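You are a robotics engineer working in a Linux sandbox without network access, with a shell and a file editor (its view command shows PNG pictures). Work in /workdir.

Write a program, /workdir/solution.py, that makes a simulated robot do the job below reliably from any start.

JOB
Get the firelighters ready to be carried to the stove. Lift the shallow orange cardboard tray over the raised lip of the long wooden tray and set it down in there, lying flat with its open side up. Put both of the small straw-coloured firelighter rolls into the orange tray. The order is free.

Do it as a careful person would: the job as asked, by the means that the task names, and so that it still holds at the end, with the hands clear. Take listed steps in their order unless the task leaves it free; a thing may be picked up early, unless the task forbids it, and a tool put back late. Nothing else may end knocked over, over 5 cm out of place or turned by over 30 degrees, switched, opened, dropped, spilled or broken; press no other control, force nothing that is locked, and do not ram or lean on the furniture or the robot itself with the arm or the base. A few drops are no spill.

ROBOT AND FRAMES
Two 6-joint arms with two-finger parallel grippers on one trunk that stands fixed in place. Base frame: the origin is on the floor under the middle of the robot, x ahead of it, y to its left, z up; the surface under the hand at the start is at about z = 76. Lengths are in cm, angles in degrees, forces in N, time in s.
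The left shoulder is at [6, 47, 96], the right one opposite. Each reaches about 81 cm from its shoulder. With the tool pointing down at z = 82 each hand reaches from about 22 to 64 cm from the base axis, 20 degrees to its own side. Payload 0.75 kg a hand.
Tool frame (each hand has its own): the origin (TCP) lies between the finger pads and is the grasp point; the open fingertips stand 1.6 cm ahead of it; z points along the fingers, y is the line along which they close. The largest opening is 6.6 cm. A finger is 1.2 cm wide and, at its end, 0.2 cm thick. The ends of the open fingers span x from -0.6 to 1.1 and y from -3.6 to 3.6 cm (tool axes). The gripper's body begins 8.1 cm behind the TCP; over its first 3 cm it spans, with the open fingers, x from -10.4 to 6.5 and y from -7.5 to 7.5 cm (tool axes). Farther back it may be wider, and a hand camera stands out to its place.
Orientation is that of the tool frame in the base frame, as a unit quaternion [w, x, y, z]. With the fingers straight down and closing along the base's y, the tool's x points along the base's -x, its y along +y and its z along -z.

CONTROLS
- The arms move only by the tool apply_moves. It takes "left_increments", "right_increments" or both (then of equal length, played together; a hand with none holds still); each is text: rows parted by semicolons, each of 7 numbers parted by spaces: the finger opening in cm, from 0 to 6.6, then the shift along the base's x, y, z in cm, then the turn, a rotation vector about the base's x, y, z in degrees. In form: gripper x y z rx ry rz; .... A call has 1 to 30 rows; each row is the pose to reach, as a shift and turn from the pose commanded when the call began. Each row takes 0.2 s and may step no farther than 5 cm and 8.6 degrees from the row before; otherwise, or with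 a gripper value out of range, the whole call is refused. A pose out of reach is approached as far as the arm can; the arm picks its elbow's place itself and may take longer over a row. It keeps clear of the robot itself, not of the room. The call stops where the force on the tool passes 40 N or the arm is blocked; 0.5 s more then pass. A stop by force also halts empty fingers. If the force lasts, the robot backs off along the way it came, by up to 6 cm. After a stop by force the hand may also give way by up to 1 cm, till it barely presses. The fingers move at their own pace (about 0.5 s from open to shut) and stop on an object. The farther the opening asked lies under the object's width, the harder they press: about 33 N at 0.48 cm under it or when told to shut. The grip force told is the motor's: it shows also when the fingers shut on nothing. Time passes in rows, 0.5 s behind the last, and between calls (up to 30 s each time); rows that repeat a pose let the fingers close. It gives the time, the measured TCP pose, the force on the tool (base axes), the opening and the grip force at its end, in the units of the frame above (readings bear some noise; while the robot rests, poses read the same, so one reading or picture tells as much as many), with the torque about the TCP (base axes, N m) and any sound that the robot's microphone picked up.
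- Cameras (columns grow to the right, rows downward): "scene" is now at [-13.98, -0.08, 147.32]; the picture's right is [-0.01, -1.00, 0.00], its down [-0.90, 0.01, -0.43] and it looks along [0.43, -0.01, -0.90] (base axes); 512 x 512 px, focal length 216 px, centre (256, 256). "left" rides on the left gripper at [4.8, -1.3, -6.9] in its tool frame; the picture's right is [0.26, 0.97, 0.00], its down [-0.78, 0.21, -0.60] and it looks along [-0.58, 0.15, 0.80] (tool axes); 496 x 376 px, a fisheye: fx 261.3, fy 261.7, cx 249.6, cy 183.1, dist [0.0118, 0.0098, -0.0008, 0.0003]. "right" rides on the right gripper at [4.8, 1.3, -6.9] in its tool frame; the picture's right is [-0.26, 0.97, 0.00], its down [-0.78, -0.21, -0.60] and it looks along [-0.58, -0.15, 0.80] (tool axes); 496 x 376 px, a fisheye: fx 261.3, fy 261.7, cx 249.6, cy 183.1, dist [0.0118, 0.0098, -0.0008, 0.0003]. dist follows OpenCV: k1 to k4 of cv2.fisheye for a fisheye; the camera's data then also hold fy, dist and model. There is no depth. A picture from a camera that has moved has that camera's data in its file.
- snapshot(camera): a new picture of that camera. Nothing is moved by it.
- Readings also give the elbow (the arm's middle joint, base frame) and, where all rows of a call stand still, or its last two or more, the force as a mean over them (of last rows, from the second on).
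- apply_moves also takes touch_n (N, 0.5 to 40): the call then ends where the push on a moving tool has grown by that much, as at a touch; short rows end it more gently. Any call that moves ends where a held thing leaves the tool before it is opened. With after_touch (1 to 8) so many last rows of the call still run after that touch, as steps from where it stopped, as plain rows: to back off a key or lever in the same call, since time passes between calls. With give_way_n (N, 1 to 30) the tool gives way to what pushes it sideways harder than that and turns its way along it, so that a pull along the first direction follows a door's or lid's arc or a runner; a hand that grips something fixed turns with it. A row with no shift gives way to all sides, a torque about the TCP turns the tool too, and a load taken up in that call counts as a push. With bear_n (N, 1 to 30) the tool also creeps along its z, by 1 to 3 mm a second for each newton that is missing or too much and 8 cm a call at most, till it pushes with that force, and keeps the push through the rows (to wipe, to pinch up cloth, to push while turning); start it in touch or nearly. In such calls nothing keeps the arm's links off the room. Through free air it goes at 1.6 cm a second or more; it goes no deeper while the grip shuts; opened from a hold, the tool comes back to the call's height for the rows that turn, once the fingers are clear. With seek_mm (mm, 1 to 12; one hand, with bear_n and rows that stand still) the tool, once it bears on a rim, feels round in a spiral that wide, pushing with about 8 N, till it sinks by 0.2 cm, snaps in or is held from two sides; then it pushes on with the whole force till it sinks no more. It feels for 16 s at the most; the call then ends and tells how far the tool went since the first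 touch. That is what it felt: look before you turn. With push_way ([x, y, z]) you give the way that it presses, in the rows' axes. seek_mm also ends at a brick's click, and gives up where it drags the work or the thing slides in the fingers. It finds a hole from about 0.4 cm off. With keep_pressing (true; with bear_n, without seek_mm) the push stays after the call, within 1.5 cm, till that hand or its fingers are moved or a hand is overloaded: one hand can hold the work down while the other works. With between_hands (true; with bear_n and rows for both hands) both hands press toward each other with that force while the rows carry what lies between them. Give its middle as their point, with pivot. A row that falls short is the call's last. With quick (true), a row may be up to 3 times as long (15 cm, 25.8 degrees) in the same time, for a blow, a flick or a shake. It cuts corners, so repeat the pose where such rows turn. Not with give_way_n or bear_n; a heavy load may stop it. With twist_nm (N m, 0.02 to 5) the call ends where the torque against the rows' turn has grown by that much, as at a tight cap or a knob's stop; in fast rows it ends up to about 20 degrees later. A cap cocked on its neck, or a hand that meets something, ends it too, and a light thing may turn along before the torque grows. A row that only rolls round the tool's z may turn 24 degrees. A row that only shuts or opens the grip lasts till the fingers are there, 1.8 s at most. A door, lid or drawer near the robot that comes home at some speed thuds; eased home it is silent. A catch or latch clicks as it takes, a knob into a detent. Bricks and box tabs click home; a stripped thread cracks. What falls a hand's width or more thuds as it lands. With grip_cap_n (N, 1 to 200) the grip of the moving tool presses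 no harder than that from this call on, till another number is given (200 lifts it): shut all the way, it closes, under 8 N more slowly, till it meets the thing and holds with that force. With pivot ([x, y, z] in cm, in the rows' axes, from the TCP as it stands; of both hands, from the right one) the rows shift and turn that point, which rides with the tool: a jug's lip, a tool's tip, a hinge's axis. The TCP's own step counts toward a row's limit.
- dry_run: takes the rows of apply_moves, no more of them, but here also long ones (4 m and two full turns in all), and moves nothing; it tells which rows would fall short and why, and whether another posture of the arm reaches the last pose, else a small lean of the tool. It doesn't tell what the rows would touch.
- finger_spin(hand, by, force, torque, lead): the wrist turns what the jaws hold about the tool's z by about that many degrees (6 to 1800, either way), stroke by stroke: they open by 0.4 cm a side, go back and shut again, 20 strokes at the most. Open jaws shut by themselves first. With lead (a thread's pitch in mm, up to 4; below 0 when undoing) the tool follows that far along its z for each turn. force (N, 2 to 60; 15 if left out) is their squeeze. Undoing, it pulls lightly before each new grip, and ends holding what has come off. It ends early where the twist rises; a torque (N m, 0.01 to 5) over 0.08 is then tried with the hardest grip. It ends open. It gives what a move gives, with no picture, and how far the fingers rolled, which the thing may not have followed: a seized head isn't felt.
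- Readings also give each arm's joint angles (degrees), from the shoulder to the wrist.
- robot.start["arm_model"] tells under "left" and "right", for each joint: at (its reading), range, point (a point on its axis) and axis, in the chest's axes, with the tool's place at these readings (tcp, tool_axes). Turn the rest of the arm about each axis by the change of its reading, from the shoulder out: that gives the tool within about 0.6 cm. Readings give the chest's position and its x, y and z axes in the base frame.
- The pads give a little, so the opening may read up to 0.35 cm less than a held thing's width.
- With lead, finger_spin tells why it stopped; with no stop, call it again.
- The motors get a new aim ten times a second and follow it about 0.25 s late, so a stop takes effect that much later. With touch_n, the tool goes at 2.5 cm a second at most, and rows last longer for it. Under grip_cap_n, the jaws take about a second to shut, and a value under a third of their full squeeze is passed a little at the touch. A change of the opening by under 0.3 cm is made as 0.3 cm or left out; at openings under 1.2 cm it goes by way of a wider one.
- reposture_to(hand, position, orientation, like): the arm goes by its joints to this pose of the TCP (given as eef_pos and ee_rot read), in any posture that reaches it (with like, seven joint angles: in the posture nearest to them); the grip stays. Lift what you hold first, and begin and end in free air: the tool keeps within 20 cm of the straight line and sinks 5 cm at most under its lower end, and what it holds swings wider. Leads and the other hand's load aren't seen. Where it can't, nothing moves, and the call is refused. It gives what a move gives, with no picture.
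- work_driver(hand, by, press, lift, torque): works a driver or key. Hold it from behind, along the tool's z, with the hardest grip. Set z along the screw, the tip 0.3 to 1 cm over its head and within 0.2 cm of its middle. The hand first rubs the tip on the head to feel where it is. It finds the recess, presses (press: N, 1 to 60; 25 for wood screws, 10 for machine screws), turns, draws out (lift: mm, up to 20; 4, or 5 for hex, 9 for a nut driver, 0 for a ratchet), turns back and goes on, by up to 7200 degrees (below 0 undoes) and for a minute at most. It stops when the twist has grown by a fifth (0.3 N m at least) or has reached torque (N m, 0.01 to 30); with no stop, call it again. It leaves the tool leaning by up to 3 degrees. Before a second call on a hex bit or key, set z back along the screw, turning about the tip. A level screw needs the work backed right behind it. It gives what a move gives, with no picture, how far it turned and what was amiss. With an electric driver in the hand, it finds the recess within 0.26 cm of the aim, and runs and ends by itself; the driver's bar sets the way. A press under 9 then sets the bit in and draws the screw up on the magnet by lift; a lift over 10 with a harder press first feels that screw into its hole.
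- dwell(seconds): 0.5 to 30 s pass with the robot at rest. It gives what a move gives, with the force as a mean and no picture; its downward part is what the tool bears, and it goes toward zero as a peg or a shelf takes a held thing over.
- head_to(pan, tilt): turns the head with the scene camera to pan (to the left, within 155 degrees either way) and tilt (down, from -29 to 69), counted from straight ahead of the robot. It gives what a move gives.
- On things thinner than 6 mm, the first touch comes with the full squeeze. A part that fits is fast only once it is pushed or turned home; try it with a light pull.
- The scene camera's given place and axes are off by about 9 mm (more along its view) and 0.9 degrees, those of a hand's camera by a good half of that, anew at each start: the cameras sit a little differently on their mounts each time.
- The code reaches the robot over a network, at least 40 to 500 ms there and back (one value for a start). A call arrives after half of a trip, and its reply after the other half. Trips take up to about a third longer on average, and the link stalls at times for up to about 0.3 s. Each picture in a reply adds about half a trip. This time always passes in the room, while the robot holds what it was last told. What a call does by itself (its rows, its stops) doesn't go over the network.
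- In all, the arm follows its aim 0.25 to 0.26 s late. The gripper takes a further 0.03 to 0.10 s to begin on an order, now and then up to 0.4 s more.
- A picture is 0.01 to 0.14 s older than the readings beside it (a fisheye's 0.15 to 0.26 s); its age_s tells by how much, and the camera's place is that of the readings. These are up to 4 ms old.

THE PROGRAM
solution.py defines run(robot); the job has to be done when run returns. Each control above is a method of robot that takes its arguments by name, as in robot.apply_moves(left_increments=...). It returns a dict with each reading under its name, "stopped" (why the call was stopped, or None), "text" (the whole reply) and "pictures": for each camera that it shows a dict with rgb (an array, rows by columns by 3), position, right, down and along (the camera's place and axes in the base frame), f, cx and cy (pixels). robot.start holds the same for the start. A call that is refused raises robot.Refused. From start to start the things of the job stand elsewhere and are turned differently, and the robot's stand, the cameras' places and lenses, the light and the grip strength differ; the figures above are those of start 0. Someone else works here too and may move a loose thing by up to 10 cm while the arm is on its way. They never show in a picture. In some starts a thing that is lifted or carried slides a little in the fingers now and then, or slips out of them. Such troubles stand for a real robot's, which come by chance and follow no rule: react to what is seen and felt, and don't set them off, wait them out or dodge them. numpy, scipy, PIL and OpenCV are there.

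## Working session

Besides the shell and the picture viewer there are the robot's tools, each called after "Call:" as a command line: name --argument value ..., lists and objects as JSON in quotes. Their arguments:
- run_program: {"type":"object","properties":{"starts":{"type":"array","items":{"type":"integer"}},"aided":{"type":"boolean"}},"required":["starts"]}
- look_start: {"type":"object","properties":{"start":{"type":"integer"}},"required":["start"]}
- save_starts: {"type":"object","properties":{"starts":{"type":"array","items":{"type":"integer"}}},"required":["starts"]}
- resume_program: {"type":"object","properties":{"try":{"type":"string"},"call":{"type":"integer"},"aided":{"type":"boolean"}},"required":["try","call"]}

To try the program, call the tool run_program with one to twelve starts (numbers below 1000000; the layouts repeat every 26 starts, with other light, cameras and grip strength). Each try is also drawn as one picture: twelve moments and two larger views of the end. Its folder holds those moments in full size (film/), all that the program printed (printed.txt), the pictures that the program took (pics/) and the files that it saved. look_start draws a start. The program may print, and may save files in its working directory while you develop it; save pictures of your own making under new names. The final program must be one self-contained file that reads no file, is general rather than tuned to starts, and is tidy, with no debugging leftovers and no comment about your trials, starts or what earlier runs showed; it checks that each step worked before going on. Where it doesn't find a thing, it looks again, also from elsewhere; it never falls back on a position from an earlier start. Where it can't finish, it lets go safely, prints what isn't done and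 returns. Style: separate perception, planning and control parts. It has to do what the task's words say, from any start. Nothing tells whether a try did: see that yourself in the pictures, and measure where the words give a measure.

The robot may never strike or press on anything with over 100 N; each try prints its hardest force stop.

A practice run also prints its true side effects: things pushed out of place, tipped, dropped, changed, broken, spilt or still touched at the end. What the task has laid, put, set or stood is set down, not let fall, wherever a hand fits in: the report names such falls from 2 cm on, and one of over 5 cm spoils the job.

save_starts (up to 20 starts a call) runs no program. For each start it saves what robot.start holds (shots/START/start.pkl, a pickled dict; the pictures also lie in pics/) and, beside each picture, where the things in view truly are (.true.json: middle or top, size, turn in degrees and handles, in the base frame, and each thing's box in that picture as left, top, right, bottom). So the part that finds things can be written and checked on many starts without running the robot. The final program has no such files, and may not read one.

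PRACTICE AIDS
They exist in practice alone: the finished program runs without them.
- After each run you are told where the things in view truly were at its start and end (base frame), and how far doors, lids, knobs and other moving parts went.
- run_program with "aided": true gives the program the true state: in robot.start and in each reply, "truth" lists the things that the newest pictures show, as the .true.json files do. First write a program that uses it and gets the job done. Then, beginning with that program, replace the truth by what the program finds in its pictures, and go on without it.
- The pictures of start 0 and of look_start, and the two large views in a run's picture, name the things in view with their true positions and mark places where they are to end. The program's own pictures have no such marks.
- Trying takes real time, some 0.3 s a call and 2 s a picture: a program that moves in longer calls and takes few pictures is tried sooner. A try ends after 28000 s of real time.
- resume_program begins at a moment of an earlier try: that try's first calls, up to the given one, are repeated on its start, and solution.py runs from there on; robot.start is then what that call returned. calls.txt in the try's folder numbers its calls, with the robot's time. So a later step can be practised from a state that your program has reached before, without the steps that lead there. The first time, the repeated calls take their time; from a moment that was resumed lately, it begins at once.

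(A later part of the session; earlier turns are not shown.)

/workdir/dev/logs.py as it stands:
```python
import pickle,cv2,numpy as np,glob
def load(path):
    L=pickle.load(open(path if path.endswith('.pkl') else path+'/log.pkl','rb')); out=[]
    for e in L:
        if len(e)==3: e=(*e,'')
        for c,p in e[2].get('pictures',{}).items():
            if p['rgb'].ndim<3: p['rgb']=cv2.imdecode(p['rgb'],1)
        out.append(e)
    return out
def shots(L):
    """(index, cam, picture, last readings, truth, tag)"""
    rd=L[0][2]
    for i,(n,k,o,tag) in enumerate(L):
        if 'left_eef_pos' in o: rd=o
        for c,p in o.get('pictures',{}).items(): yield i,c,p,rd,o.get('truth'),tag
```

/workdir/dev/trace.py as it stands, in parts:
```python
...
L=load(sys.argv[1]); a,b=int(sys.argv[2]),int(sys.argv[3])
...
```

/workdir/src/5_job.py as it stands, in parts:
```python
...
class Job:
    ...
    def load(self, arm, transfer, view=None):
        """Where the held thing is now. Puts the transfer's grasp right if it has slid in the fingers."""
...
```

```bash
cd /workdir && cat src/2a_view.py src/2b_tray.py src/2c_carton.py
```

```text
# ======================================================================================
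# Perception: pictures
# ======================================================================================

def smoothed(image, sigma):
    return cv2.GaussianBlur(image, (0, 0), sigma)


def grown(mask, radius):
    disc = cv2.getStructuringElement(cv2.MORPH_ELLIPSE, (2 * radius + 1, 2 * radius + 1))
    return cv2.dilate(mask.astype(np.uint8), disc) > 0


def ramp(values, low, high):
    return np.clip((values - low) / (high - low), 0, 1)


def hump(values, rise_from, rise_to, fall_from, fall_to):
    return ramp(values, rise_from, rise_to) * ramp(values, fall_to, fall_from)


ORANGE = 0.6    # redness above which a pixel belongs to the carton rather than to wood


class View:
    """A picture, its camera and the colour maps that tell the things apart."""

    def __init__(self, picture, mount_error=(0, 0, 0)):
        left, _, right = np.linalg.svd(np.array([picture["right"], picture["down"], picture["along"]], float))
        self.axes = left @ right
        self.eye = picture["position"] + np.asarray(mount_error) @ self.axes
        self.focal = np.array([picture["f"], picture.get("fy", picture["f"])])
        self.centre = np.array([picture["cx"], picture["cy"]])
        self.fisheye = picture["dist"] if picture.get("model") == "fisheye" else None
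        self.rgb = picture["rgb"].astype(np.float32)

        red, green, blue = np.moveaxis(smoothed(self.rgb, 0.5 if self.fisheye is None else 1.0), -1, 0)
        self.brightness = np.log(red + green + blue + 30)
        self.shading = np.log(green + blue + 30)
        self.warmth = (red - blue) / (red + 30)
        washed_out = ramp(red, 245, 255) * ramp(green, 140, 180)
        self.redness = (red - green) / (np.abs(red - blue) + 8) + 0.05 * washed_out
        self.yellowness = (1.55 * green - 0.6 * red - blue) * (0.5 / (green + 30) + 0.5 / 255)
        self.hidden = (self.warmth < 0.17) & (red < 150)    # the robot's dark grey, and deep shade

    def lens_gain(self, angle):
        return np.polyval([*self.fisheye[::-1], 1.0], angle ** 2)

    def project(self, points):
        seen = (points - self.eye) @ self.axes.T
        if self.fisheye is None:
            scale = 1 / np.maximum(seen[..., 2], 1e-3)
        else:
            aside = norm(seen[..., :2]) + 1e-9
            angle = np.arctan2(aside, seen[..., 2])
            scale = angle * self.lens_gain(angle) / aside
        return self.centre + self.focal * seen[..., :2] * scale[..., None]

    def rays(self, pixels):
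        flat = (pixels - self.centre) / self.focal
        radius = norm(flat) + 1e-9
        angle = np.arctan(radius)
        if self.fisheye is not None:
            for _ in range(6):
                angle = radius / self.lens_gain(angle)
        return np.concatenate([flat * (np.sin(angle) / radius)[..., None], np.cos(angle)[..., None]], -1) @ self.axes

    def at(self, image, pixels, outside=0.0):
        """The values of a map at these pixels."""
        where = np.moveaxis(pixels, -1, 0)[::-1]
        return ndimage.map_coordinates(image.astype(np.float32), where, order=1, cval=outside)

    def shows(self, pixels):
        return self.at(self.hidden, pixels, outside=1.0) < 0.3

    def silhouette(self, points):
        """The mask of a convex body, given by points on it."""
        mask = np.zeros(self.hidden.shape, np.uint8)
        cv2.fillConvexPoly(mask, cv2.convexHull(np.round(self.project(points)).astype(np.int32)), 1)
        return mask > 0


def hand_view(picture, mount_error, tool, opening):
    """A hand camera's picture with the fingers marked as hiding it."""
    view = View(picture, mount_error)
    for side, back in product((-1, 1), range(8)):
        piece = np.concatenate([finger_section(opening, side, back), finger_section(opening, side, back + 1)])
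        view.hidden |= view.silhouette(transform(tool, piece))
    return view


def measure_mount_error(pictures, tool):
    """How far a hand camera sits off its given place (camera axes), from where it sees the open fingertips.

    The pictures show the fingers over different ground; the last was taken at this tool pose.
    """
    views = [View(picture) for picture in pictures]
    view = views[-1]
    dark = np.all([(each.warmth < 0.42) & (each.rgb[..., 0] < 125) for each in views], axis=0)
    dark = ndimage.binary_opening(dark, np.ones((3, 3)))
    tips = transform(tool, np.array([[0.7, -3.4, FINGERTIP[2]], [0.7, 3.4, FINGERTIP[2]]]))
    expected, seen = view.project(tips), []
    for pixel in expected:
        corner = np.maximum(np.round(pixel).astype(int) - 60, 0)
        blobs, count = ndimage.label(dark[corner[1]:corner[1] + 120, corner[0]:corner[0] + 120])
        if not count:
            return None
        finger = np.argwhere(blobs == np.bincount(blobs.ravel())[1:].argmax() + 1)[:, ::-1] + corner
        seen.append(finger[np.argmax(finger @ [0.45 * np.sign(expected[:, 0].mean() - pixel[0]), -1])])
    fit = least_squares(lambda error: (view.project(tips - error @ view.axes) - seen).ravel(), np.zeros(3))
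    return fit.x if np.abs(fit.fun).max() < 3.5 and norm(fit.x) < 3.0 else None


@dataclass
class Area:
    """A level grid, for looking at pictures from above."""
    middle: np.ndarray
    half: tuple
    cell: float

    @property
    def points(self):
        x, y = (np.arange(-half, half + self.cell / 2, self.cell) for half in self.half)
        return self.middle + np.stack(np.meshgrid(x, y, 0.0, indexing="ij"), -1)[:, :, 0]

    def patch(self, yaw, along, across):
        """A kernel that averages over a turned rectangle, given by its extents."""
        reach = int(np.hypot(np.abs(along).max(), np.abs(across).max()) / self.cell) + 1
        x, y = np.mgrid[-reach:reach + 1, -reach:reach + 1] * self.cell
        cos, sin = np.cos(np.radians(yaw)), np.sin(np.radians(yaw))
        kernel = np.ones(x.shape, np.float32)
        for values, (low, high) in ((cos * x + sin * y, along), (cos * y - sin * x, across)):
            kernel *= np.clip(np.minimum(values - low, high - values) / self.cell + 0.5, 0, 1)
        return kernel / kernel.sum()


def averaged(image, kernel):
    return cv2.filter2D(image.astype(np.float32), -1, kernel, borderType=cv2.BORDER_CONSTANT)


class Overhead:
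    """A picture redrawn from above at one height."""

    def __init__(self, view, area):
        self.view, self.area, self.points = view, area, area.points
        self.pixels = view.project(self.points)
        self.seen = view.shows(self.pixels)
        self.yellowness = self.map(view.yellowness)
        self.shading = self.map(view.shading)
        self.roughness = np.abs(self.shading - smoothed(self.shading, 1.0 / area.cell))

    def map(self, image):
        return self.view.at(image, self.pixels)

    def covered_by(self, thing, margin):
        rays = self.points - self.view.eye
        return beyond_outline(thing, self.view.eye, rays / norm(rays)[..., None]) < margin

    def lifted_to(self, z):
        """Where the lines of sight to the grid pass another height."""
        eye = self.view.eye
        return eye + (self.points - eye) * (z - eye[2]) / (self.area.middle[2] - eye[2])

    def creases(self):
        """How much the shading changes in all directions at once; grain and straight edges give little."""
        slope = np.stack(np.gradient(self.shading, self.area.cell))
        x, y = slope / (np.hypot(*slope) + 0.4) * ndimage.binary_erosion(self.seen, iterations=3)
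        xx, xy, yy = (smoothed(moment, 0.7 / self.area.cell) for moment in (x * x, x * y, y * y))
        return np.sqrt(np.maximum((xx + yy) / 2 - np.hypot((xx - yy) / 2, xy), 0))

    def busy(self):
        """Where there is anything but plain wood."""
        return (smoothed(self.roughness, 0.4 / self.area.cell) > 0.055) | ~self.seen

    def dark(self):
        """Where it is much darker than the lit table top, or a little darker and greyer, as behind clear plastic."""
        red, warmth = np.log(self.map(self.view.rgb[..., 0]) + 30), self.map(self.view.warmth)
        grey = (red < np.percentile(red, 70) - 0.17) & (warmth < np.median(warmth) - 0.03)
        return (self.shading < np.percentile(self.shading, 70) - 0.42) | grey | ~self.seen

    def off_table(self):
        """The floor and the robot's deck in front of the table's edge."""
        lower = ndimage.binary_closing(self.dark() | self.covered_by(DECK, 0.0), np.ones((7, 1)), border_value=1)
        depth = ndimage.median_filter(np.logical_and.accumulate(lower, axis=0).sum(0), int(40 / self.area.cell))
        return np.arange(len(lower))[:, None] < depth


WORK_MIDDLE, WORK_HALF = np.array([43.0, 3.0, TABLE_Z]), (27.0, 39.0)    # what the hands can reach of the table


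# ======================================================================================
# Perception: the wooden tray
# ======================================================================================

def tray_edges(spacing):
    """Points on the top and bottom edges of the walls' faces: place, edge direction, face normal, way into the face."""
    edges = []
    for quarter, inner, top in product(range(4), (False, True), (False, True)):
        half_length, half_depth = (TRAY.half[:2] if quarter % 2 == 0 else TRAY.half[1::-1]) - inner * TRAY.wall
        z = TRAY.half[2] if top else TRAY.floor_z if inner else -TRAY.half[2]
        turn = pose(turn=90 * quarter * UP)[:3, :3]
        for along in np.linspace(-1, 1, int(2 * half_length / spacing)) * (half_length - 0.8):
            edges.append(np.array([[along, half_depth, z], [1, 0, 0], [0, -1 if inner else 1, 0],
                                   [0, 0, -1 if top else 1]]) @ turn.T)
    return np.moveaxis(np.array(edges), 1, 0)


def tray_contrast(view, poses, spacing, blur):
    """How much darker the walls' faces are than the rim, floor and table beside them, if the tray stood so."""
    places, *directions = tray_edges(spacing)
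    places = transform(poses, places)
    along, normal, inward = (transform(poses, direction) - poses[:, None, :3, 3] for direction in directions)
    facing = np.sum((view.eye - places) * normal, -1) / norm(view.eye - places)
    pixels = view.project(places)
    along, inward = (view.project(places + direction) - pixels for direction in (along, inward))
    across = along[..., ::-1] * [1, -1] / norm(along)[..., None]
    across *= np.sign(np.sum(across * inward, -1))[..., None] * (0.3 + blur)
    wood = ~grown(view.hidden | (view.redness > ORANGE), 1)
    brightness = smoothed(view.brightness, blur)
    step = view.at(brightness, pixels - across) - view.at(brightness, pixels + across)
    weights = ramp(facing, 0.0, 0.2)
    seen = view.at(wood, pixels - across) * view.at(wood, pixels + across)
    return np.sum(weights * seen * np.tanh(step / 0.25), -1) / np.sum(weights, -1)


def best_tray_poses(view, around, reach, steps, spacing, blur, count=1):
    shifts = [np.arange(-half, half + step / 2, step) for half, step in zip(reach, steps)]
    spots = around + np.stack(np.meshgrid(*shifts, indexing="ij"), -1)
    x, y, yaw = spots.reshape(-1, 3).T
    poses = level_poses(x, y, TABLE_Z + TRAY.half[2], yaw)
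    scores = np.concatenate([tray_contrast(view, part, spacing, blur) for part in np.array_split(poses, 1 + len(x) // 8000)])
    scores = scores.reshape(spots.shape[:-1])
    peaks = scores == ndimage.maximum_filter(scores, 5)
    best = np.argsort(-scores[peaks])[:count]
    return list(zip(scores[peaks][best], spots[peaks][best]))


def find_tray(view, near=None):
    """The wooden tray in a picture of the head camera, anywhere or up to a hand's width from where it was."""
    if near is None:
        guesses = best_tray_poses(view, (*WORK_MIDDLE[:2], 0), (*WORK_HALF, 90), (1.5, 1.5, 7.5), 5.0, 2.0, count=6)
    else:
        guesses = best_tray_poses(view, (*near.centre[:2], near.yaw), (12, 12, 30), (1.2, 1.2, 6), 4.0, 1.6, count=4)
    fits = []
    for _, spot in guesses:
        [(_, spot)] = best_tray_poses(view, spot, (1.6, 1.6, 6), (0.4, 0.4, 2), 2.0, 0.8)
        fits += best_tray_poses(view, spot, (0.45, 0.45, 1.5), (0.15, 0.15, 0.5), 1.0, 0.6)
    score, (x, y, yaw) = max(fits, key=lambda fit: fit[0])
    DBG.update(tray=sorted([(round(s,2),p.round(1)) for s,p in fits],key=lambda f:-f[0]))
    return Thing(TRAY, level_poses(x, y, TABLE_Z + TRAY.half[2], yaw)) if score > 0.33 else None


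# ======================================================================================
# Perception: the carton
# ======================================================================================

BOX_EDGES = np.array([(corner, corner | bit) for corner in range(8) for bit in (1, 2, 4) if not corner & bit])


def beyond_outline(thing, eye, rays):
    """By how far rays pass outside of a box's outline; negative within it."""
    corners = thing.corners - eye
    normals = np.cross(corners[BOX_EDGES[:, 0]], corners[BOX_EDGES[:, 1]])
    normals *= (-np.sign(normals @ corners.mean(0)) / norm(normals))[:, None]
    bounding = normals[np.max(normals @ corners.T, axis=1) < 1e-6]
    return np.max(rays @ bounding.T, axis=-1, initial=-1.0) * norm(corners.mean(0))


def zero_crossings(field):
    """Where a map changes its sign between neighbouring pixels, as (column, row)."""
    points = []
    for step in np.eye(2, dtype=int):
        here, there = field[:field.shape[0] - step[0], :field.shape[1] - step[1]], field[step[0]:, step[1]:]
        crossed = (here > 0) != (there > 0)
        points.append(np.argwhere(crossed) + (here / np.where(crossed, here - there, 1))[crossed][:, None] * step)
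    return np.concatenate(points)[:, ::-1]


def behind_rim(tray, eye, rays):
    """Whether rays graze or hit the wooden tray's rim on their way down."""
    reach = (tray.centre[2] + TRAY.half[2] - eye[2]) / np.minimum(rays[:, 2], -1e-3)
    at_rim = eye + reach[:, None] * rays
    eye_side = np.sign(tray.local(eye)[:2]) * tray.local(at_rim)[:, :2] > TRAY.half[:2] - TRAY.wall - 0.9
    return np.any(eye_side & (np.abs(tray.local(eye)[:2]) > TRAY.half[:2] - 2.0), axis=-1)


def ray_hull(rays):
    """The corner rays of a bundle's convex hull, and the outward normals of its sides."""
    middle = rays.mean(0)
    flat = rays @ np.linalg.svd(middle[None])[2][1:].T / np.maximum(rays @ middle, 0.05)[:, None]
    corners = rays[cv2.convexHull(flat.astype(np.float32), returnPoints=False)[:, 0]]
    normals = np.cross(corners, np.roll(corners, 1, axis=0))
    return corners, normals * (-np.sign(normals @ middle) / (norm(normals) + 1e-12))[:, None]


class OrangeEdge:
    """The outer edge of the orange patch near an expected carton, as far as nothing hides it."""

    def __init__(self, view, carton, margin, tray=None, level=ORANGE, held_roll=None):
        self.eye, self.rays = view.eye, np.empty((0, 3))
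        self.pixel = norm(carton.centre - view.eye) / view.focal[0]
        close = view.fisheye is not None
        field = (smoothed(view.redness, 1.5) if close else view.redness) - level
        solid = ndimage.binary_opening((field > 0) & ~view.hidden, np.ones((5, 5) if close else (2, 2)))
        covered = np.zeros_like(solid)
        if held_roll is not None:
            ring = np.array([(0, np.cos(angle), np.sin(angle)) for angle in np.linspace(0, 2 * np.pi, 12)]) * 1.75
            covered = view.silhouette(transform(held_roll.pose, np.concatenate([ring + (x, 0, 0) for x in (-3.8, 0, 3.8)])))
        blobs, count = ndimage.label(solid | covered)
        pixels = np.argwhere(solid)[::11 if close else 1]
        members, outside = blobs[tuple(pixels.T)], beyond_outline(carton, view.eye, view.rays(pixels[:, ::-1]))
        size, near, within = (np.bincount(members, outside < limit, count + 1) for limit in (np.inf, margin, 1.0))
        belongs = (near > 0.5 * size) & ((near > 0.1 * near.max()) | (within > 0.02 * near.max()))
        patch = belongs[blobs] & solid
        if patch.sum() < 30:
            return

        pixels = zero_crossings(field)
        pixels = pixels[view.at(grown(patch, 2) & ~grown(view.hidden, 6 if close else 2) & ~covered, pixels) > 0.9]
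        rays = view.rays(pixels)
        self.hull, normals = ray_hull(view.rays(np.argwhere(patch & ~ndimage.binary_erosion(patch))[:, ::-1]))
        rays = rays[np.abs(np.max(rays @ normals.T, axis=1)) * view.focal[0] < (5.0 if close else 1.6)]
        if tray is not None:
            rays = rays[~behind_rim(tray, view.eye, rays)]
        self.rays = rays[::1 + len(rays) // 400]

    def fit(self, guess, leeway, frame=None, start=(0, 0, 0, 0, 0, 0)):
        """The carton's pose whose outline lies on the edge, and its misfit.

        leeway is how far the guess may be off, as a shift and a turn in the given frame. A last
        unknown takes up that blur moves the whole edge in or out by about a pixel.
        """
        frame = guess.pose if frame is None else frame
        leeway = np.append(leeway, 0.5 * self.pixel)
        within_frame = np.linalg.inv(frame) @ guess.pose
        rays = np.concatenate([self.rays, self.hull])
        on_edge = np.arange(len(rays)) < len(self.rays)
        weights = np.sqrt(np.where(on_edge, 40 / len(self.rays), 15 / len(self.hull)))

        def carton(step):
            return Thing(CARTON, frame @ pose(step[:3], step[3:6]) @ within_frame)

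        def misfits(step, scale):
            off = (beyond_outline(carton(step), self.eye, rays) + step[6]) / scale
            off = np.where(on_edge, off, np.maximum(off, 0))
            return np.concatenate([weights * np.sign(off) * np.sqrt(np.log1p(off ** 2)), step / leeway])

        step = np.append(start, 0.0)
        for scale in (2.0, 0.7, max(0.2, self.pixel)):
            result = least_squares(misfits, step, args=(scale,), x_scale=leeway, ftol=1e-4, max_nfev=30)
            step = result.x
        return carton(step), result.cost

    def agreement(self, carton):
        """The share of the edge that lies on this carton's outline."""
        return np.mean(np.abs(beyond_outline(carton, self.eye, self.rays)) < 0.35)


def find_carton(view, tray):
    """The carton in a picture of the head camera, taken as lying flat, and how badly that fits."""
    area = Area(WORK_MIDDLE + 1.5 * UP, WORK_HALF, 0.5)
    pixels = view.project(area.points)
    orange = view.at((view.redness > ORANGE) & ~view.hidden, pixels) > 0.5
    blobs, count = ndimage.label(~grown(~grown(ndimage.binary_opening(orange), 5), 5))
    found = []
    for blob in (blobs == label for label in range(1, count + 1)):
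        if not 25 < blob.sum() * area.cell ** 2 < 230:
            continue
        (x, y), sides, angle = cv2.minAreaRect(area.points[blob][:, :2].astype(np.float32))
        for yaw in (angle, angle + 90):
            guess = lying(CARTON, x, y, yaw, tray)
            edge = OrangeEdge(view, guess, 2.0, tray if tray.surrounds(guess.centre) else None)
            if len(edge.rays) > 25:
                found.append(edge.fit(guess, np.array([4, 4, 0.15, 0.3, 0.3, 20])))
    DBG.update(carton=sorted([(round(c,1),t.centre.round()) for t,c in found],key=lambda f:f[0]))
    return min(found, key=lambda fit: fit[1], default=(None, np.inf))


def carton_in_sight(view, guess, tray):
    """The carton near this guess in a hand camera's picture, lying flat or leaning; None if it is not there."""
    edge = OrangeEdge(view, guess, 5.0, tray if tray.surrounds(guess.centre) else None)
    if len(edge.rays) < 60:
        return None
    carton, misfit = edge.fit(guess, np.array([3, 3, 0.6, 4, 4, 12]))
    DBG['sight']=[round(misfit,1),round(edge.agreement(carton),2),round(carton.tilt)]
    if misfit > 4.0 or carton.tilt > LEVEL:
        starts = [(0, 0, 2, *lean, 0) for lean in ((25, 0), (-25, 0), (0, 20), (0, -20))] + [(0, 0, 5, 0, 0, 0)]
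        fits = [edge.fit(guess, np.array([4, 4, 3, 25, 25, 25]), start=start) for start in starts]
        fits = [fit for fit in fits if stands_firm(fit[0], tray)]
        carton, misfit = min([(carton, misfit - 3.0), *fits], key=lambda fit: fit[1])
        DBG['sight']+=[round(misfit,1),round(edge.agreement(carton),2),round(carton.tilt)]
    return carton if edge.agreement(carton) > 0.7 else None


def carton_under_roll(view, guess, tray, roll):
    """The carton near this guess, lying flat, as far as a held roll lets it be seen; None if it is not there."""
    edge = OrangeEdge(view, guess, 5.0, tray if tray.surrounds(guess.centre) else None, held_roll=roll)
    if len(edge.rays) < 40:
        return None
    leeway = 1.0 if guess.measured else 3.0
    carton, misfit = edge.fit(guess, np.array([leeway, leeway, 0.6, 4, 4, 12]))
    DBG['sight']=[round(misfit,1),round(edge.agreement(carton),2),round(carton.tilt)]
    return carton if edge.agreement(carton) > 0.7 and carton.tilt < LEVEL else None


def stands_firm(carton, tray):
    """Whether the table or the tray could bear the carton in this pose."""
    lowest = carton.corners[:, 2].min() - TABLE_Z
    on_rim = tray.distance(transform(carton.pose, underside(CARTON))).min() < 2.5
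    return -1.2 < lowest < 2.0 or (0 < lowest < TRAY.size[2] + 1.2 and on_rim)


def held_carton(view, guess, tool):
    """The carton as it hangs in the fingers by one wall; None if it does not."""
    edge = OrangeEdge(view, guess, 3.0)
    if len(edge.rays) < 60:
        return None
    pinch = tool @ pose(FINGERTIP - 0.6 * UP)
    carton, misfit = edge.fit(guess, np.array([2, 0.15, 0.6, 8, 12, 4]), pinch)
    if misfit > 6.0:
        starts = [(0, 0, 0, 0, swing, 0) for swing in (-50, -25, 25, 50)] + [(0, 0, 0, droop, 0, 0) for droop in (-25, 25)]
        fits = [edge.fit(guess, np.array([2, 0.2, 0.8, 20, 35, 6]), pinch, start) for start in starts]
        carton, misfit = min([(carton, misfit - 2.0), *fits], key=lambda fit: fit[1])
    DBG['held']=[round(misfit,1),round(edge.agreement(carton),2),round(carton.tilt)]
    return carton if misfit < 20 and edge.agreement(carton) > 0.7 else None


def carried_carton(view, guess):
    """The carton in the fingers, in a picture of the head camera; None if too little of it shows."""
    fits = []
    for level, handicap in ((ORANGE + 0.05, 0.0), (ORANGE, 4.0)):    # its shadow may pass the lower level too
        edge = OrangeEdge(view, guess, 3.5, level=level)
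        if len(edge.rays) >= 30:
            carton, misfit = edge.fit(guess, np.array([2, 2, 0.2, 2, 2, 6]))
            fits.append((carton, misfit + handicap))
    carton, misfit = min(fits, key=lambda fit: fit[1], default=(None, np.inf))
    DBG['carried']=[round(f[1],1) for f in fits]
    return carton if misfit < 26 else None
```

```bash
cd /workdir && cat src/2d_rolls.py src/2e_ground.py src/2f_scene.py; cat dev/build.py; cat dev/logtail.py 2>/dev/null; ls dev runs
```

```text
# ======================================================================================
# Perception: the rolls
# ======================================================================================

ROLL_CORE = ((-2.6, 2.6), (-0.75, 0.75))
ROLL_SIDES = [((-2.6, 2.6), (1.7, 2.7)), ((-2.6, 2.6), (-2.7, -1.7)),
              ((3.6, 4.6), (-1.0, 1.0)), ((-4.6, -3.6), (-1.0, 1.0))]


def roll_spots(top, cue, yaws, least):
    """Roll-sized spots where a map is higher than round them, as (contrast, roll)."""
    if not top.seen.any():
        return []
    cue = np.where(top.seen, cue, np.median(cue[top.seen]))
    contrasts = []
    for yaw in yaws:
        sides = np.sort([averaged(cue, top.area.patch(yaw, *side)) for side in ROLL_SIDES], axis=0)
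        contrasts.append(averaged(cue, top.area.patch(yaw, *ROLL_CORE)) - sides[2:].mean(0))
    contrast, turn = np.max(contrasts, axis=0), np.argmax(contrasts, axis=0)
    peaks = (contrast == ndimage.maximum_filter(contrast, int(3.2 / top.area.cell) | 1)) & (contrast > least)
    return [(contrast[i, j], Thing(ROLL, level_poses(*top.points[i, j], yaws[turn[i, j]]))) for i, j in np.argwhere(peaks)]


def footprint(top, roll, half_length, half_width):
    return np.all(np.abs(roll.local(top.points)[..., :2]) < (half_length, half_width), axis=-1)


def likely_rolls(view, tray, carton):
    """What looks like a roll from afar, as (likeness, roll): yellowish, lumpy and on its own."""
    top = Overhead(view, Area(WORK_MIDDLE + 1.4 * UP, WORK_HALF, 0.4))
    explained = top.covered_by(tray, 1.0) | top.covered_by(carton, 1.0) | grown(top.off_table(), 3)
    busy = top.busy() & ~explained
    rim = tray.distance(top.lifted_to(RIM_Z)) < 0.5
    redness, creases = top.map(view.redness), top.creases()
    found = []
    for contrast, roll in roll_spots(top, top.yellowness, np.arange(0, 180, 15), 0.025):
        core, body = footprint(top, roll, 2.6, 0.9), footprint(top, roll, 3.0, 1.3)
        ring = footprint(top, roll, 6.0, 4.4) & ~footprint(top, roll, 4.2, 2.6)
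        colour = (hump(np.percentile(top.yellowness[core], 80), 0.07, 0.12, 0.21, 0.3) * ramp(redness[core].mean(), 0.52, 0.36)
                  * (0.5 + 0.5 * ramp(np.percentile(redness[core], 10), -0.08, 0.04)))
        lumpy = ramp(np.percentile(creases[core], 15), 0.02, 0.09)
        alone = ((1 - 0.8 * ramp(busy[ring].mean(), 0.08, 0.35)) * (1 - 0.8 * ramp(rim[core].mean(), 0.25, 0.6))
                 * ramp(top.seen[body].mean(), 0.6, 0.95))
        likeness = ramp(contrast, 0.0, 0.08) * colour * lumpy * alone
        found.append((likeness, lying(ROLL, *roll.centre[:2], roll.yaw, tray)))
    return found


def best_first(spots):
    return [roll for _, roll in sorted(spots, key=lambda spot: -spot[0])]


def apart(rolls):
    """Of rolls that overlap, the first."""
    kept = []
    for roll in rolls:
        axis = transform(roll.pose, np.linspace((-2, 0, 0), (2, 0, 0), 5)) * (1, 1, 0)
        if all(other.distance(axis).min() > 0.3 for other in kept):
            kept.append(roll)
    return kept


def centred_on(patch, top, roll):
    """The roll moved onto the part of a patch that lies round it, with that part and its length and width."""
    for _ in range(3):
        body = patch & footprint(top, roll, 4.4, 1.9)
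        if body.sum() < 50:
            return None
        points = top.points[body][:, :2]
        spread, axes = np.linalg.eigh(np.cov(points.T))
        roll = Thing(ROLL, level_poses(*points.mean(0), roll.centre[2], np.degrees(np.arctan2(*axes[::-1, 1]))))
    return roll, body, np.sqrt(12 * spread[::-1])


def rolls_in_sight(view, middle):
    """The rolls that a hand camera sees round this point, taken to lie at its height; the clearest first."""
    top = Overhead(view, Area(middle + 0.3 * UP, (11, 11), 0.2))
    yellowness = ndimage.grey_closing(top.yellowness, footprint=grown(np.pad([[True]], 3), 3))    # fills highlights
    redness, creases = top.map(view.redness), top.creases()
    straw = yellowness + 0.5 * creases
    found = []
    for contrast, spot in roll_spots(top, straw, np.arange(0, 180, 10), 0.06):
        level = straw[footprint(top, spot, 2.6, 0.75)].mean() - 0.45 * contrast
        patch = ndimage.binary_opening((straw > level) & top.seen, np.ones((3, 3)))
        fitted = centred_on(patch, top, spot)
        if fitted is None:
            continue
        roll, body, (length, width) = fitted
        core = footprint(top, roll, 2.6, 0.7)
        ring = footprint(top, roll, 5.5, 3.4) & ~footprint(top, roll, 4.4, 1.9)
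        colour = ramp(np.median(yellowness[body]), 0.06, 0.11) * hump(np.median(redness[body]), -0.05, 0.05, 0.40, 0.48)
        size = hump(length, 4.5, 5.8, 8.5, 9.8) * hump(width, 1.3, 1.8, 2.5, 3.2)
        lumpy = ramp(np.percentile(creases[core], 15), 0.12, 0.22)
        alone = ramp(contrast, 0.06, 0.12) * ramp(patch[core].mean(), 0.55, 0.9) * ramp(patch[ring].mean(), 0.5, 0.05)
        likeness = colour * size * lumpy * alone
        DBG.setdefault('f',[]).append((roll.centre[:2],np.array([likeness,contrast,length,width,colour,lumpy,alone])))
        if likeness > 0.32:
            found.append((likeness * contrast, Thing(ROLL, shifted(roll.pose, -0.3 * UP), measured=True)))
    return apart(best_first(found))


def slid_roll(view, roll, tool):
    """A held roll, shifted along itself to where the hand camera sees its end; as it was if that is not clear."""
    outward = roll.pose[:3, 0] * np.sign(roll.pose[:3, 0] @ tool[:3, 0])
    slides = np.arange(-3.4, 3.4, 0.1)
    strip = roll.centre + (ROLL.half[0] + slides)[:, None, None] * outward + np.array([[-0.4], [0], [0.4]]) * roll.pose[:3, 1]
    redness = view.at(view.redness, view.project(strip + 0.5 * UP)).mean(1)
    rise = np.convolve(np.clip(redness, 0.28, ORANGE), np.repeat([1, -1], 6) / 6, "valid")
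    DBG['rise']=rise.max()
    if rise.max() < 0.1:
        return roll
    first = np.argmax((rise > 0.1) & (rise == ndimage.maximum_filter1d(rise, 11)))
    return Thing(ROLL, shifted(roll.pose, slides[first + 6] * outward))


# ======================================================================================
# Perception: free table, and other things that stand on it
# ======================================================================================

class Ground:
    """Where the table is bare, and where strange things may rise from it."""
    CELL = 0.5
    HEIGHTS = 26        # layers of 1 cm
    HEADROOM = 3        # a thing's lit top is not part of its dark side

    def __init__(self, view, things):
        top = Overhead(view, Area(WORK_MIDDLE + (6, 0, 0), np.add(WORK_HALF, (8, 8)), self.CELL))
        self.origin = top.points[0, 0]
        ours = np.any([top.covered_by(thing, 1.6) for thing in things], axis=0)
        off_table = top.off_table()

        warmth = top.map(view.warmth)
        strange = top.busy() | top.dark() | (smoothed(warmth, 3.0) - warmth > 0.06)
        plain = ~ndimage.binary_opening(strange, np.ones((2, 2)))
        self.bare = ndimage.distance_transform_edt((plain | ours) & ~off_table) * self.CELL

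        sides = ndimage.binary_opening(top.dark() & ~ours & ~grown(off_table, 3), np.ones((6, 6)))
        sides = ndimage.binary_closing(sides, np.ones((19, 3)))
        standing, layers = sides, []
        for height in range(self.HEIGHTS):
            rays = top.points + max(height - self.HEADROOM, 0) * UP - view.eye
            behind = view.eye + rays * (TABLE_Z - view.eye[2]) / rays[..., 2:]
            standing = standing & (self.look_up(sides.astype(float), behind) > 0.5)
            layers.append(ndimage.maximum_filter1d(standing, 17, axis=0, origin=8, mode="constant"))
        solid = np.stack(layers, -1)
        DBG['heights']=solid.sum(-1); DBG['top']=top
        self.space = (ndimage.distance_transform_edt(~solid, (self.CELL, self.CELL, 1.0)) if solid.any()
                      else np.full(solid.shape, 99.0))

    def look_up(self, grid, points):
        where = (points - self.origin) / (self.CELL, self.CELL, 1.0)
        return ndimage.map_coordinates(grid, np.moveaxis(where, -1, 0)[:grid.ndim], order=1, mode="nearest")

    def room(self, points):
        """How much bare table there is round these points."""
        return self.look_up(self.bare, points)

    def distance(self, points):
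        """How far points are from the tall strange things."""
        return self.look_up(self.space, points)


# ======================================================================================
# Perception: what is where
# ======================================================================================

ROLL_COUNT = 2


class Scene:
    """The things of the job, as the head camera places them, with what the hand cameras have added."""

    def __init__(self):
        self.tray = self.carton = self.ground = None
        self.packed = []            # rolls seen lying in the carton
        self.loose = []             # where the other rolls most likely are
        self.maybe = []             # spots that look only a little like a roll
        self.doubted = []           # spots where a close look showed no roll
        self.disturbed = False      # something was handled since the last close look at the carton

    @property
    def things(self):
        return [self.tray, self.carton, *self.packed, *self.loose]

    @property
    def carton_at_tray(self):
        outline = transform(self.carton.pose, underside(CARTON))
        return self.tray.surrounds(outline, TRAY.wall + 1.0).any()

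    @property
    def carton_seated(self):
        """Whether the carton lies flat on the floor of the wooden tray."""
        low = self.carton.centre[2] < self.tray.centre[2] + 1.0
        return low and self.carton.tilt < LEVEL and self.tray.surrounds(self.carton.corners, 1.3).all()

    @property
    def left_to_do(self):
        missing = ROLL_COUNT - len(self.packed)
        return ([] if self.carton_seated else ["the orange tray does not lie flat in the wooden tray"]) + (
            [f"{missing} of the rolls not in the orange tray"] if missing else [])

    def move_carton(self, carton):
        """Take a new pose for the carton; what is in it goes along."""
        if self.carton is None:
            self.carton = carton
            return
        carton = carton.facing_like(self.carton)
        for roll in self.packed:
            roll.pose = carton.pose @ np.linalg.inv(self.carton.pose) @ roll.pose
        self.carton.pose, self.carton.measured = carton.pose, carton.measured

    def follow_tray(self, view):
        """Find the tray again; a carton in it goes along. Tells whether it has been moved."""
        tray = find_tray(view, self.tray)
        if tray is None:
            return False
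        tray = tray.facing_like(self.tray)
        if self.carton_seated and not self.carton.measured:
            self.move_carton(Thing(CARTON, tray.pose @ np.linalg.inv(self.tray.pose) @ self.carton.pose))
        moved = norm(tray.corners - self.tray.corners).max() > 1.8
        self.tray.pose = tray.pose
        return moved

    def survey(self, view):
        """Take in a picture of the whole table. Tells whether it shows the tray and the carton."""
        self.tray = (self.tray and find_tray(view, self.tray)) or find_tray(view)
        if self.tray is None:
            return False
        if self.carton is None or not self.carton.measured or self.carton.tilt < LEVEL and not self.perched:
            carton, misfit = find_carton(view, self.tray)
            if misfit > 60:
                return False
            self.move_carton(carton)

        spots = [(likeness - 0.18 * sum(norm(roll.centre - spot) < 2.5 for spot in self.doubted), roll)
                 for likeness, roll in likely_rolls(view, self.tray, self.carton)
                 if not self.carton.surrounds(roll.centre, 1.0)]
        DBG['spots']=sorted([(round(l,3),r.centre[:2].round()) for l,r in spots],key=lambda s:-s[0])[:4]
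        known = [roll for roll in self.loose if roll.measured]
        self.set_loose(known + best_first(spot for spot in spots if spot[0] > 0.55))
        self.maybe = apart(best_first(spot for spot in spots if spot[0] > 0.2))[:4]
        self.ground = Ground(view, self.things)
        return True

    @property
    def perched(self):
        return self.carton.centre[2] > self.tray.centre[2] + 1.0

    def set_loose(self, rolls):
        self.loose = apart(rolls)[:ROLL_COUNT - len(self.packed)]

    def sort_rolls(self, view):
        """Take in which rolls a hand camera sees in the carton, and which beside it in the tray."""
        seen = rolls_in_sight(view, self.carton.centre + (CARTON.floor_z + ROLL.half[2]) * UP)
        ends = np.array([(-2.6, 0, 0), (2.6, 0, 0)])
        inside = [roll for roll in seen if self.carton.surrounds(transform(roll.pose, ends), 0.2).all()]
        unseen = [roll for roll in self.packed if not view.shows(view.project(transform(roll.pose, ends))).all()]
        self.packed = apart(inside + unseen)[:ROLL_COUNT]
        beside = [roll for roll in seen if roll not in inside and self.tray.surrounds(roll.centre, 0.5)]
        self.set_loose(beside + self.loose)


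class Cameras:
    """Takes pictures and places them in the scene's frame."""

    def __init__(self, link):
        self.link = link
        self.mount_errors = {}
        self.open_fingers = {hand: [link.readings["pictures"][hand]] for hand in HANDS}

    def head_view(self):
        return View(self.link.picture("scene"))

    def hand_view(self, arm):
        picture = self.link.picture(arm.hand)
        picture = dict(picture, position=picture["position"] - self.link.offset)
        if self.mount_errors.get(arm.hand) is None and arm.gap > WIDE_OPEN - 0.2:
            self.open_fingers[arm.hand].append(picture)
            self.mount_errors[arm.hand] = measure_mount_error(self.open_fingers[arm.hand], arm.pose)
        mount_error = self.mount_errors.get(arm.hand)
        return hand_view(picture, np.zeros(3) if mount_error is None else mount_error, arm.pose, arm.gap)
import sys,glob,re
s=''.join(open(f).read() for f in sorted(glob.glob('/workdir/src/[1-5]*.py')))
if sys.argv[1:]==['final']: s=''.join(l for l in s.splitlines(True) if not re.match(r"\s*(note\(|DBG)",l))
else: s+=open('/workdir/dev/logtail.py').read()
compile(s,'solution.py','exec'); open('/workdir/solution.py','w').write(s); print(len(s.splitlines()),'lines')


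DBG = {}
_P = []
def note(kind, job, *a):
    import copy
    r = lambda v: np.round(np.asarray(v, float), 1).tolist()
    th = lambda t: None if t is None else (r(t.centre), round(t.yaw), round(t.tilt))
    s = job.scene; d = {'offset': r(job.link.offset[:2])}
    if kind in ('survey', 'inspect'):
        d.update(tray=th(s.tray), carton=th(s.carton), packed=[th(x) for x in s.packed], loose=[th(x) for x in s.loose])
        if kind == 'survey': d.update(tsc=[float(x[0]) for x in DBG.get('tray', [])[:2]], cc=[float(x[0]) for x in DBG.get('carton', [])[:2]], spots=[(float(l), r(p)) for l, p in DBG.get('spots', [])])
        else: d.update(f=[(r(p), np.round(f, 2).tolist()) for p, f in DBG.pop('f', []) if f[0] > .1])
    elif kind == 'carton': d.update(seen=th(a[0]), was=th(s.carton), fit=r(DBG.pop('sight', [])))
    elif kind == 'roll': d.update(seen=th(a[0]), was=th(a[1]), f=[(r(p), np.round(f, 2).tolist()) for p, f in DBG.pop('f', []) if f[0] > .1])
    elif kind == 'plan':
        t = a[0]; tool = t.thing.pose @ t.grasp
        d.update(hand=t.hand, thing=t.thing.shape.name, at=th(t.thing), to=th(Thing(t.thing.shape, t.place)), into=t.container and t.container.shape.name, cost=round(float(t.cost), 1), opening=float(t.opening), lean=round(float(norm(lean_and_heading(tool)[0]))))
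    elif kind == 'load': d.update(load=th(a[0]), grasp=r(a[1].grasp[:3, 3]), fit=r(DBG.pop('held', [])), rise=round(float(DBG.pop('rise', 0)), 2))
    elif kind == 'carried': d.update(seen=th(a[0]), load=th(a[1]), fit=r(DBG.pop('carried', [])))
    else: d.update(v=r(a[0]))
    _P[0].notes.append((len(_P[0].log) - 1, kind, d))
class _Proxy:
    def __init__(s, robot):
        s._r = robot; s.start = robot.start; s.Refused = robot.Refused; s.log = [('start', {}, s._pack(robot.start), '')]; s.notes = []
    def _pack(s, o):
        o = dict(o); o['pictures'] = {c: dict(p, rgb=cv2.imencode('.png', p['rgb'])[1]) for c, p in o.get('pictures', {}).items()}; return o
    def __getattr__(s, name):
        def f(**k):
            import sys
            o = getattr(s._r, name)(**k)
            fr = sys._getframe(); names = []
            while fr: names.append(fr.f_code.co_name); fr = fr.f_back
            tag = '/'.join([n for n in names[::-1] if n not in ('f', 'call', '<module>', 'run', '_run', 'follow', 'go', '_run_code', '_run_module_as_main', 'picture')][-5:])
            s.log.append((name, k, s._pack(o), tag))
            return o
        return f
_run = run
def run(robot):
    import pickle
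    p = _Proxy(robot); _P[:] = [p]
    try: _run(p)
    finally: pickle.dump(p.log, open('log.pkl', 'wb')); pickle.dump(p.notes, open('notes.pkl', 'wb'))
dev:
aided_job.py
build.py
data.py
events.py
geo.py
lib.py
logs.py
logtail.py
notes.py
pics.py
plantest.py
probe1.py
probe2.py
sets.py
show.py
sub.py
t_car2.py
t_car3.py
t_carried.py
t_carton.py
t_carton2.py
t_comb.py
t_crop.py
t_edge.py
t_feat.py
t_fric.py
t_ground.py
t_head.py
t_head2.py
t_held.py
t_inhand.py
t_jar.py
t_lean.py
t_maps.py
t_roll.py
t_roll2.py
t_roll3.py
t_tray.py
t_under.py
trace.py

runs:
003_start0
004_start1
005_start0
005_start3
005_start6
005_start7
006_start10
006_start11
006_start12
006_start2
006_start4
006_start5
006_start8
006_start9
007_start3
008_start0
008_start19
008_start4
008_start9
009_start10
009_start14
009_start15
009_start27
009_start32
009_start35
009_start7
010_start1
010_start10
010_start2
010_start32
010_start4
010_start9
```

```bash
cd /workdir && cat dev/trace.py dev/events.py dev/notes.py | head -120; python - <<'E'
import pickle,glob,collections
c=collections.Counter()
for d in sorted(glob.glob('runs/*/log.pkl')):
    try: L=pickle.load(open(d,'rb'))
    except Exception as e: print(d,e); continue
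    for i,e in enumerate(L):
        o=e[2]
        if o.get('stopped'): c[o['stopped'][:60]]+=1; 
        if o.get('stopped') and 'held' in o['stopped']: print(d,i,o['stopped'],L[i-1][2].get('left_finger_gap'),L[i-1][2].get('right_finger_gap'),o['left_finger_gap'],o['right_finger_gap'])
print(c)
E
```

```text
import sys; sys.path.insert(0,'/workdir/dev')
from logs import *
L=load(sys.argv[1]); a,b=int(sys.argv[2]),int(sys.argv[3])
np.set_printoptions(precision=2,suppress=True,linewidth=200)
for i in range(a,min(b+1,len(L))):
    n,k,o,tag=L[i]
    if n=='apply_moves':
        h='left' if 'left_increments' in k else 'right'; rows=k[h+'_increments'].split(';')
        print(i,tag[-28:],h[0],len(rows),'['+' '.join('%.1f'%float(x) for x in rows[-1].split())+']',{a:b for a,b in k.items() if 'incr' not in a} or '', 't%.1f'%o['time_s'],np.array(o[h+'_eef_pos']),'F',np.array(o[h+'_contact_force']),'gap',o[h+'_finger_gap'],o[h+'_grip_force'],(o['stopped'] or '')[:60])
    elif n=='snapshot': print(i,'snap',k['camera'],[(t['name'][-6:],t['centre'],t['yaw'],t['tilt']) for t in o.get('truth') or [] if t['name'] in('firelighter carton','kindling tray','firelighter')] if len(sys.argv)>4 else '')
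    else: print(i,n,tag[-28:])
"""in-hand motion and outside moves, from truth in a log"""
import sys; sys.path.insert(0,'/workdir/dev')
from logs import *; from geo import tool
np.set_printoptions(precision=1,suppress=True,linewidth=200)
for r in sys.argv[1:]:
    L=load(r); print('==',r); prev={}; rel=None
    for i,c,p,rd,T,tag in shots(L):
        if not T: continue
        held=[h for h in('left','right') if rd[h+'_grip_force']>3]
        cur=[(t['name'][-6:],np.array(t['centre']),t['yaw'],t['tilt']) for t in T if t['name'] in('firelighter carton','kindling tray','firelighter')]
        hi=None
        if held:
            P,R=tool(rd,held[0]); k=[x for x in cur if x[0]!='g tray' and x[0]==('carton' if rd[held[0]+'_finger_gap']<1.2 else 'ighter')]
            if k:
                hi=min(k,key=lambda x:np.linalg.norm(x[1]-P)); q=(hi[1]-P)@R; ry=(hi[2]-np.degrees(np.arctan2(R[1,0],R[0,0]))+45)%90-45
                new=np.array([*q,ry/10,hi[3]/10])
                if (rel is not None and np.abs(new-rel).max()>.7) or hi[3]>7 and (rel is None or abs(hi[3]/10-rel[4])>.2): print('  ',i,'inhand',hi[0],'was',rel,'now',new,'gap',rd[held[0]+'_finger_gap'],'z',round(P[2],1),'at',hi[1])
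                rel=new
        else: rel=None
        for x in cur:
            old=prev.get(x[0],[])
            if old and x is not hi and (x[0]!='ighter' or len(old)==2):
                o=min(old,key=lambda o:np.linalg.norm(o[1]-x[1]))
                if np.linalg.norm(o[1]-x[1])>.8 or abs(o[3]-x[3])>4: print('  ',i,'moved',x[0],o[1:],'->',x[1:],'hands',np.array(rd['left_eef_pos']),np.array(rd['right_eef_pos']))
        for n in set(x[0] for x in cur):
            k=[x for x in cur if x[0]==n]
            if n=='ighter' and len(k)==1 and len(prev.get(n,[]))==2: k=k+[max(prev[n],key=lambda o:np.linalg.norm(o[1]-k[0][1]))]
            prev[n]=k
import sys,pickle,glob
r=glob.glob(f'/workdir/runs/*{sys.argv[1]}')[-1]; a,b=(int(x) for x in (sys.argv[2:4] or (0,9999))); kinds=sys.argv[4:]
for i,k,d in pickle.load(open(r+'/notes.pkl','rb')):
    if a<=i<=b and (not kinds or k in kinds): print(i,k,' '.join(f'{n}={v}' for n,v in d.items() if v not in([],0)).replace(', ',',').replace('.0,',',').replace('.0]',']'))
runs/010_start9/log.pkl 80 stopped in row 5 (left hand): the held thing left the tool; the commanded pose is now the measured one 2.73 6.61 2.32 6.61
Counter({'stopped in row 3 (right hand): the force on the tool changed': 4, 'stopped in row 8 (left hand): the force on the tool changed ': 4, 'stopped in row 4 (right hand): the force on the tool changed': 3, 'stopped in row 5 (left hand): the force on the tool changed ': 2, 'stopped in row 2 (left hand): the force on the tool changed ': 2, 'stopped in row 7 (left hand): the force on the tool changed ': 2, 'stopped in row 9 (left hand): the force on the tool changed ': 2, 'stopped in row 6 (right hand): the force on the tool changed': 2, 'stopped in row 2 (right hand): the force on the tool changed': 2, 'stopped in row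 11 (right hand): the force on the tool change': 1, 'stopped in row 9 (right hand): the force on the tool changed': 1, 'stopped in row 4 (left hand): the force on the tool changed ': 1, 'stopped in row 5 (right hand): the force on the tool changed': 1, 'stopped in row 13 (left hand): the force on the tool changed': 1, 'stopped in row 8 (right hand): the force on the tool changed': 1, 'stopped in row 13 (right hand): the force on the tool change': 1, 'stopped in row 5 (left hand): the held thing left the tool; ': 1})
```

```bash
cd /workdir && python - <<'E'
import pickle,glob,collections
n=0
for d in sorted(glob.glob('runs/01*/log.pkl')):
    L=pickle.load(open(d,'rb'))
    for i,e in enumerate(L):
        o=e[2]
        if o.get('stopped') and n<3: print(d,i,o['stopped'],'\n',o['text'][:700],'\n'); n+=1
E
python dev/trace.py runs/010_start9 76 84;  python dev/trace.py runs/010_start4 86 94
```

```text
runs/010_start32/log.pkl 23 stopped in row 6 (right hand): the force on the tool changed by as much as was asked; the commanded pose now lies on the row's line, as far along as the tool got 
 time_s: 38.4
left_eef_pos: [24.02, 38.07, 103.72]
left_ee_rot: [-0.001, -0.001, 1.0, -0.003]
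left_contact_force: [2.0, -2.6, 1.3]
left_ft_torque: [0.09, 0.23, 0.06]
left_finger_gap: 6.59
left_grip_force: 0.2
left_joint angles: [26.0, -30.1, 0.0, 122.5, 0.4, 87.5, 26.0]
left_elbow: [-2.91, 51.32, 124.89]
right_eef_pos: [37.83, 5.97, 82.1]
right_ee_rot: [0.183, -0.025, 0.983, 0.007]
right_contact_force: [8.5, 18.6, -1.2]
right_ft_torque: [0.05, 0.02, 0.05]
right_finger_gap: 0.22
right_grip_force: 13.2
right_joint angles: [64.9, 58.2, 0.0, 43.4, -19.7, 69.1, 67.4]
right_elbow: [18.2, -21.1, 106.81]
right joints allow a turn about the tool's z of: [100.0, -240.0]
chest position: [-0.01, -0.02, 9 

runs/010_start32/log.pkl 24 stopped in row 3 (right hand): the force on the tool changed by as much as was asked; the commanded pose now lies on the row's line, as far along as the tool got 
 time_s: 39.8
left_eef_pos: [24.02, 38.07, 103.72]
left_ee_rot: [-0.001, -0.001, 1.0, -0.003]
left_contact_force: [1.7, -2.3, 1.4]
left_ft_torque: [0.15, 0.21, 0.03]
left_finger_gap: 6.59
left_grip_force: 0.1
left_joint angles: [25.9, -30.1, 0.0, 122.5, 0.4, 87.5, 26.0]
left_elbow: [-2.91, 51.32, 124.89]
right_eef_pos: [37.95, 6.07, 82.42]
right_ee_rot: [0.185, -0.021, 0.983, 0.008]
right_contact_force: [6.5, 13.6, 0.8]
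right_ft_torque: [0.06, 0.08, 0.08]
right_finger_gap: 0.22
right_grip_force: 13.7
right_joint angles: [64.9, 58.2, 0.0, 42.7, -19.8, 69.5, 67.7]
right_elbow: [18.21, -21.1, 106.7]
right joints allow a turn about the tool's z of: [100.0, -240.0]
chest position: [-0.01, -0.02, 9 

runs/010_start32/log.pkl 25 stopped in row 4 (right hand): the force on the tool changed by as much as was asked; the commanded pose now lies on the row's line, as far along as the tool got 
 time_s: 41.3
left_eef_pos: [24.02, 38.08, 103.72]
left_ee_rot: [-0.001, -0.001, 1.0, -0.003]
left_contact_force: [0.8, -2.1, 2.4]
left_ft_torque: [0.12, 0.2, 0.04]
left_finger_gap: 6.59
left_grip_force: 0.2
left_joint angles: [25.9, -30.1, 0.0, 122.5, 0.4, 87.5, 26.0]
left_elbow: [-2.91, 51.32, 124.89]
right_eef_pos: [37.88, 5.91, 81.72]
right_ee_rot: [0.183, -0.021, 0.983, 0.003]
right_contact_force: [10.5, 21.8, -1.4]
right_ft_torque: [-0.23, 0.22, -0.05]
right_finger_gap: 0.22
right_grip_force: 13.1
right_joint angles: [64.9, 58.8, 0.0, 42.9, -19.9, 69.4, 68.0]
right_elbow: [18.19, -21.0, 106.4]
right joints allow a turn about the tool's z of: [100.0, -240.0]
chest position: [-0.01, -0.02 

76 move/come_over/come_down l 5 [5.6 1.7 1.5 -5.1 -1.0 -0.2 3.1]  t114.4 [31.17 -9.55 81.61] F [ 1.8 -5.2  3.7] gap 5.48 0.0 
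77 snap left 
78 move/grasp/settle/come_down l 7 [5.6 0.4 -0.1 -3.0 -0.4 0.0 -0.3] {'touch_n': 24.0} t116.7 [31.7  -9.62 78.83] F [ 0.6 -3.   5.4] gap 5.48 0.0 
79 move/grasp/grip l 1 [0.0 0.0 0.0 0.0 0.0 0.0 0.0] {'grip_cap_n': 10.0} t119.5 [31.65 -9.4  78.42] F [-2.8  7.9  3.8] gap 2.73 9.3 
80 move/bring/carry/rise l 6 [0.0 0.0 0.0 9.2 0.0 -0.0 0.0]  t121.4 [31.43 -9.03 82.51] F [-7.3 15.8 -0.6] gap 2.32 8.6 stopped in row 5 (left hand): the held thing left the tool; 
81 move/carry/rise l 4 [0.0 0.0 0.0 4.7 0.0 -0.0 0.0]  t122.8 [31.33 -8.81 85.05] F [-1.4  1.7 -8. ] gap 2.32 8.8 
82 move/carry l 4 [0.0 -0.1 -0.0 0.0 0.1 0.2 0.0]  t124.2 [31.32 -8.85 85.37] F [ 10.2 -22.5  -3.2] gap 2.32 8.4 
83 move/lower/settle/come_down l 19 [0.0 0.0 0.0 -9.9 0.0 0.0 0.0] {'touch_n': 24.0} t129.0 [31.45 -9.35 78.73] F [-3.4  7.4  8.8] gap 2.32 8.2 
84 move/lower/settle/come_down l 4 [0.0 0.1 -0.3 -0.5 -1.4 -0.6 -0.1] {'touch_n': 24.0} t130.4 [31.66 -9.72 78.36] F [  5.9 -12.1   9.4] gap 2.38 10.2 
86 snap left 
87 move/come_over/come_down l 4 [5.6 -0.8 -0.1 -2.8 -4.1 -2.6 -8.8]  t169.0 [27.38 -9.73 81.57] F [ 12.7 -32.   -5. ] gap 5.7 0.2 
88 snap left 
89 move/grasp/settle/come_down l 8 [5.6 -0.2 0.0 -3.2 -0.5 0.4 3.3] {'touch_n': 24.0} t172.3 [27.25 -9.92 79.78] F [  6.9 -17.    0.2] gap 5.7 0.0 
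90 move/grasp/settle/come_down l 5 [5.6 -0.1 0.2 -1.4 1.4 0.5 0.6] {'touch_n': 24.0} t174.5 [27.1  -9.79 79.19] F [-4.8 12.5 -1.9] gap 5.7 0.1 stopped in row 5 (left hand): the force on the tool changed 
91 move/grasp/settle/come_down l 4 [5.6 0.0 0.0 0.0 0.0 0.0 0.0] {'touch_n': 24.0} t176.3 [27.05 -9.75 79.41] F [-5.9 16.4  0.9] gap 5.7 0.0 
92 move/grasp/settle/come_down l 4 [5.6 0.1 0.0 -1.1 0.6 0.2 -0.3] {'touch_n': 24.0} t178.2 [27.1  -9.86 79.05] F [-8.7 24.6  2.2] gap 5.7 0.1 
93 move/grip l 1 [5.6 0.0 0.0 0.0 0.0 0.0 0.0]  t179.3 [27.13 -9.91 79.02] F [-10.7  27.4   2.6] gap 5.7 0.1 
94 withdraw/rise l 8 [5.6 0.0 0.0 13.3 0.0 0.0 -0.0]  t182.0 [ 27.1  -10.13  91.56] F [-9.4 21.9 -5.2] gap 5.7 0.1 
```

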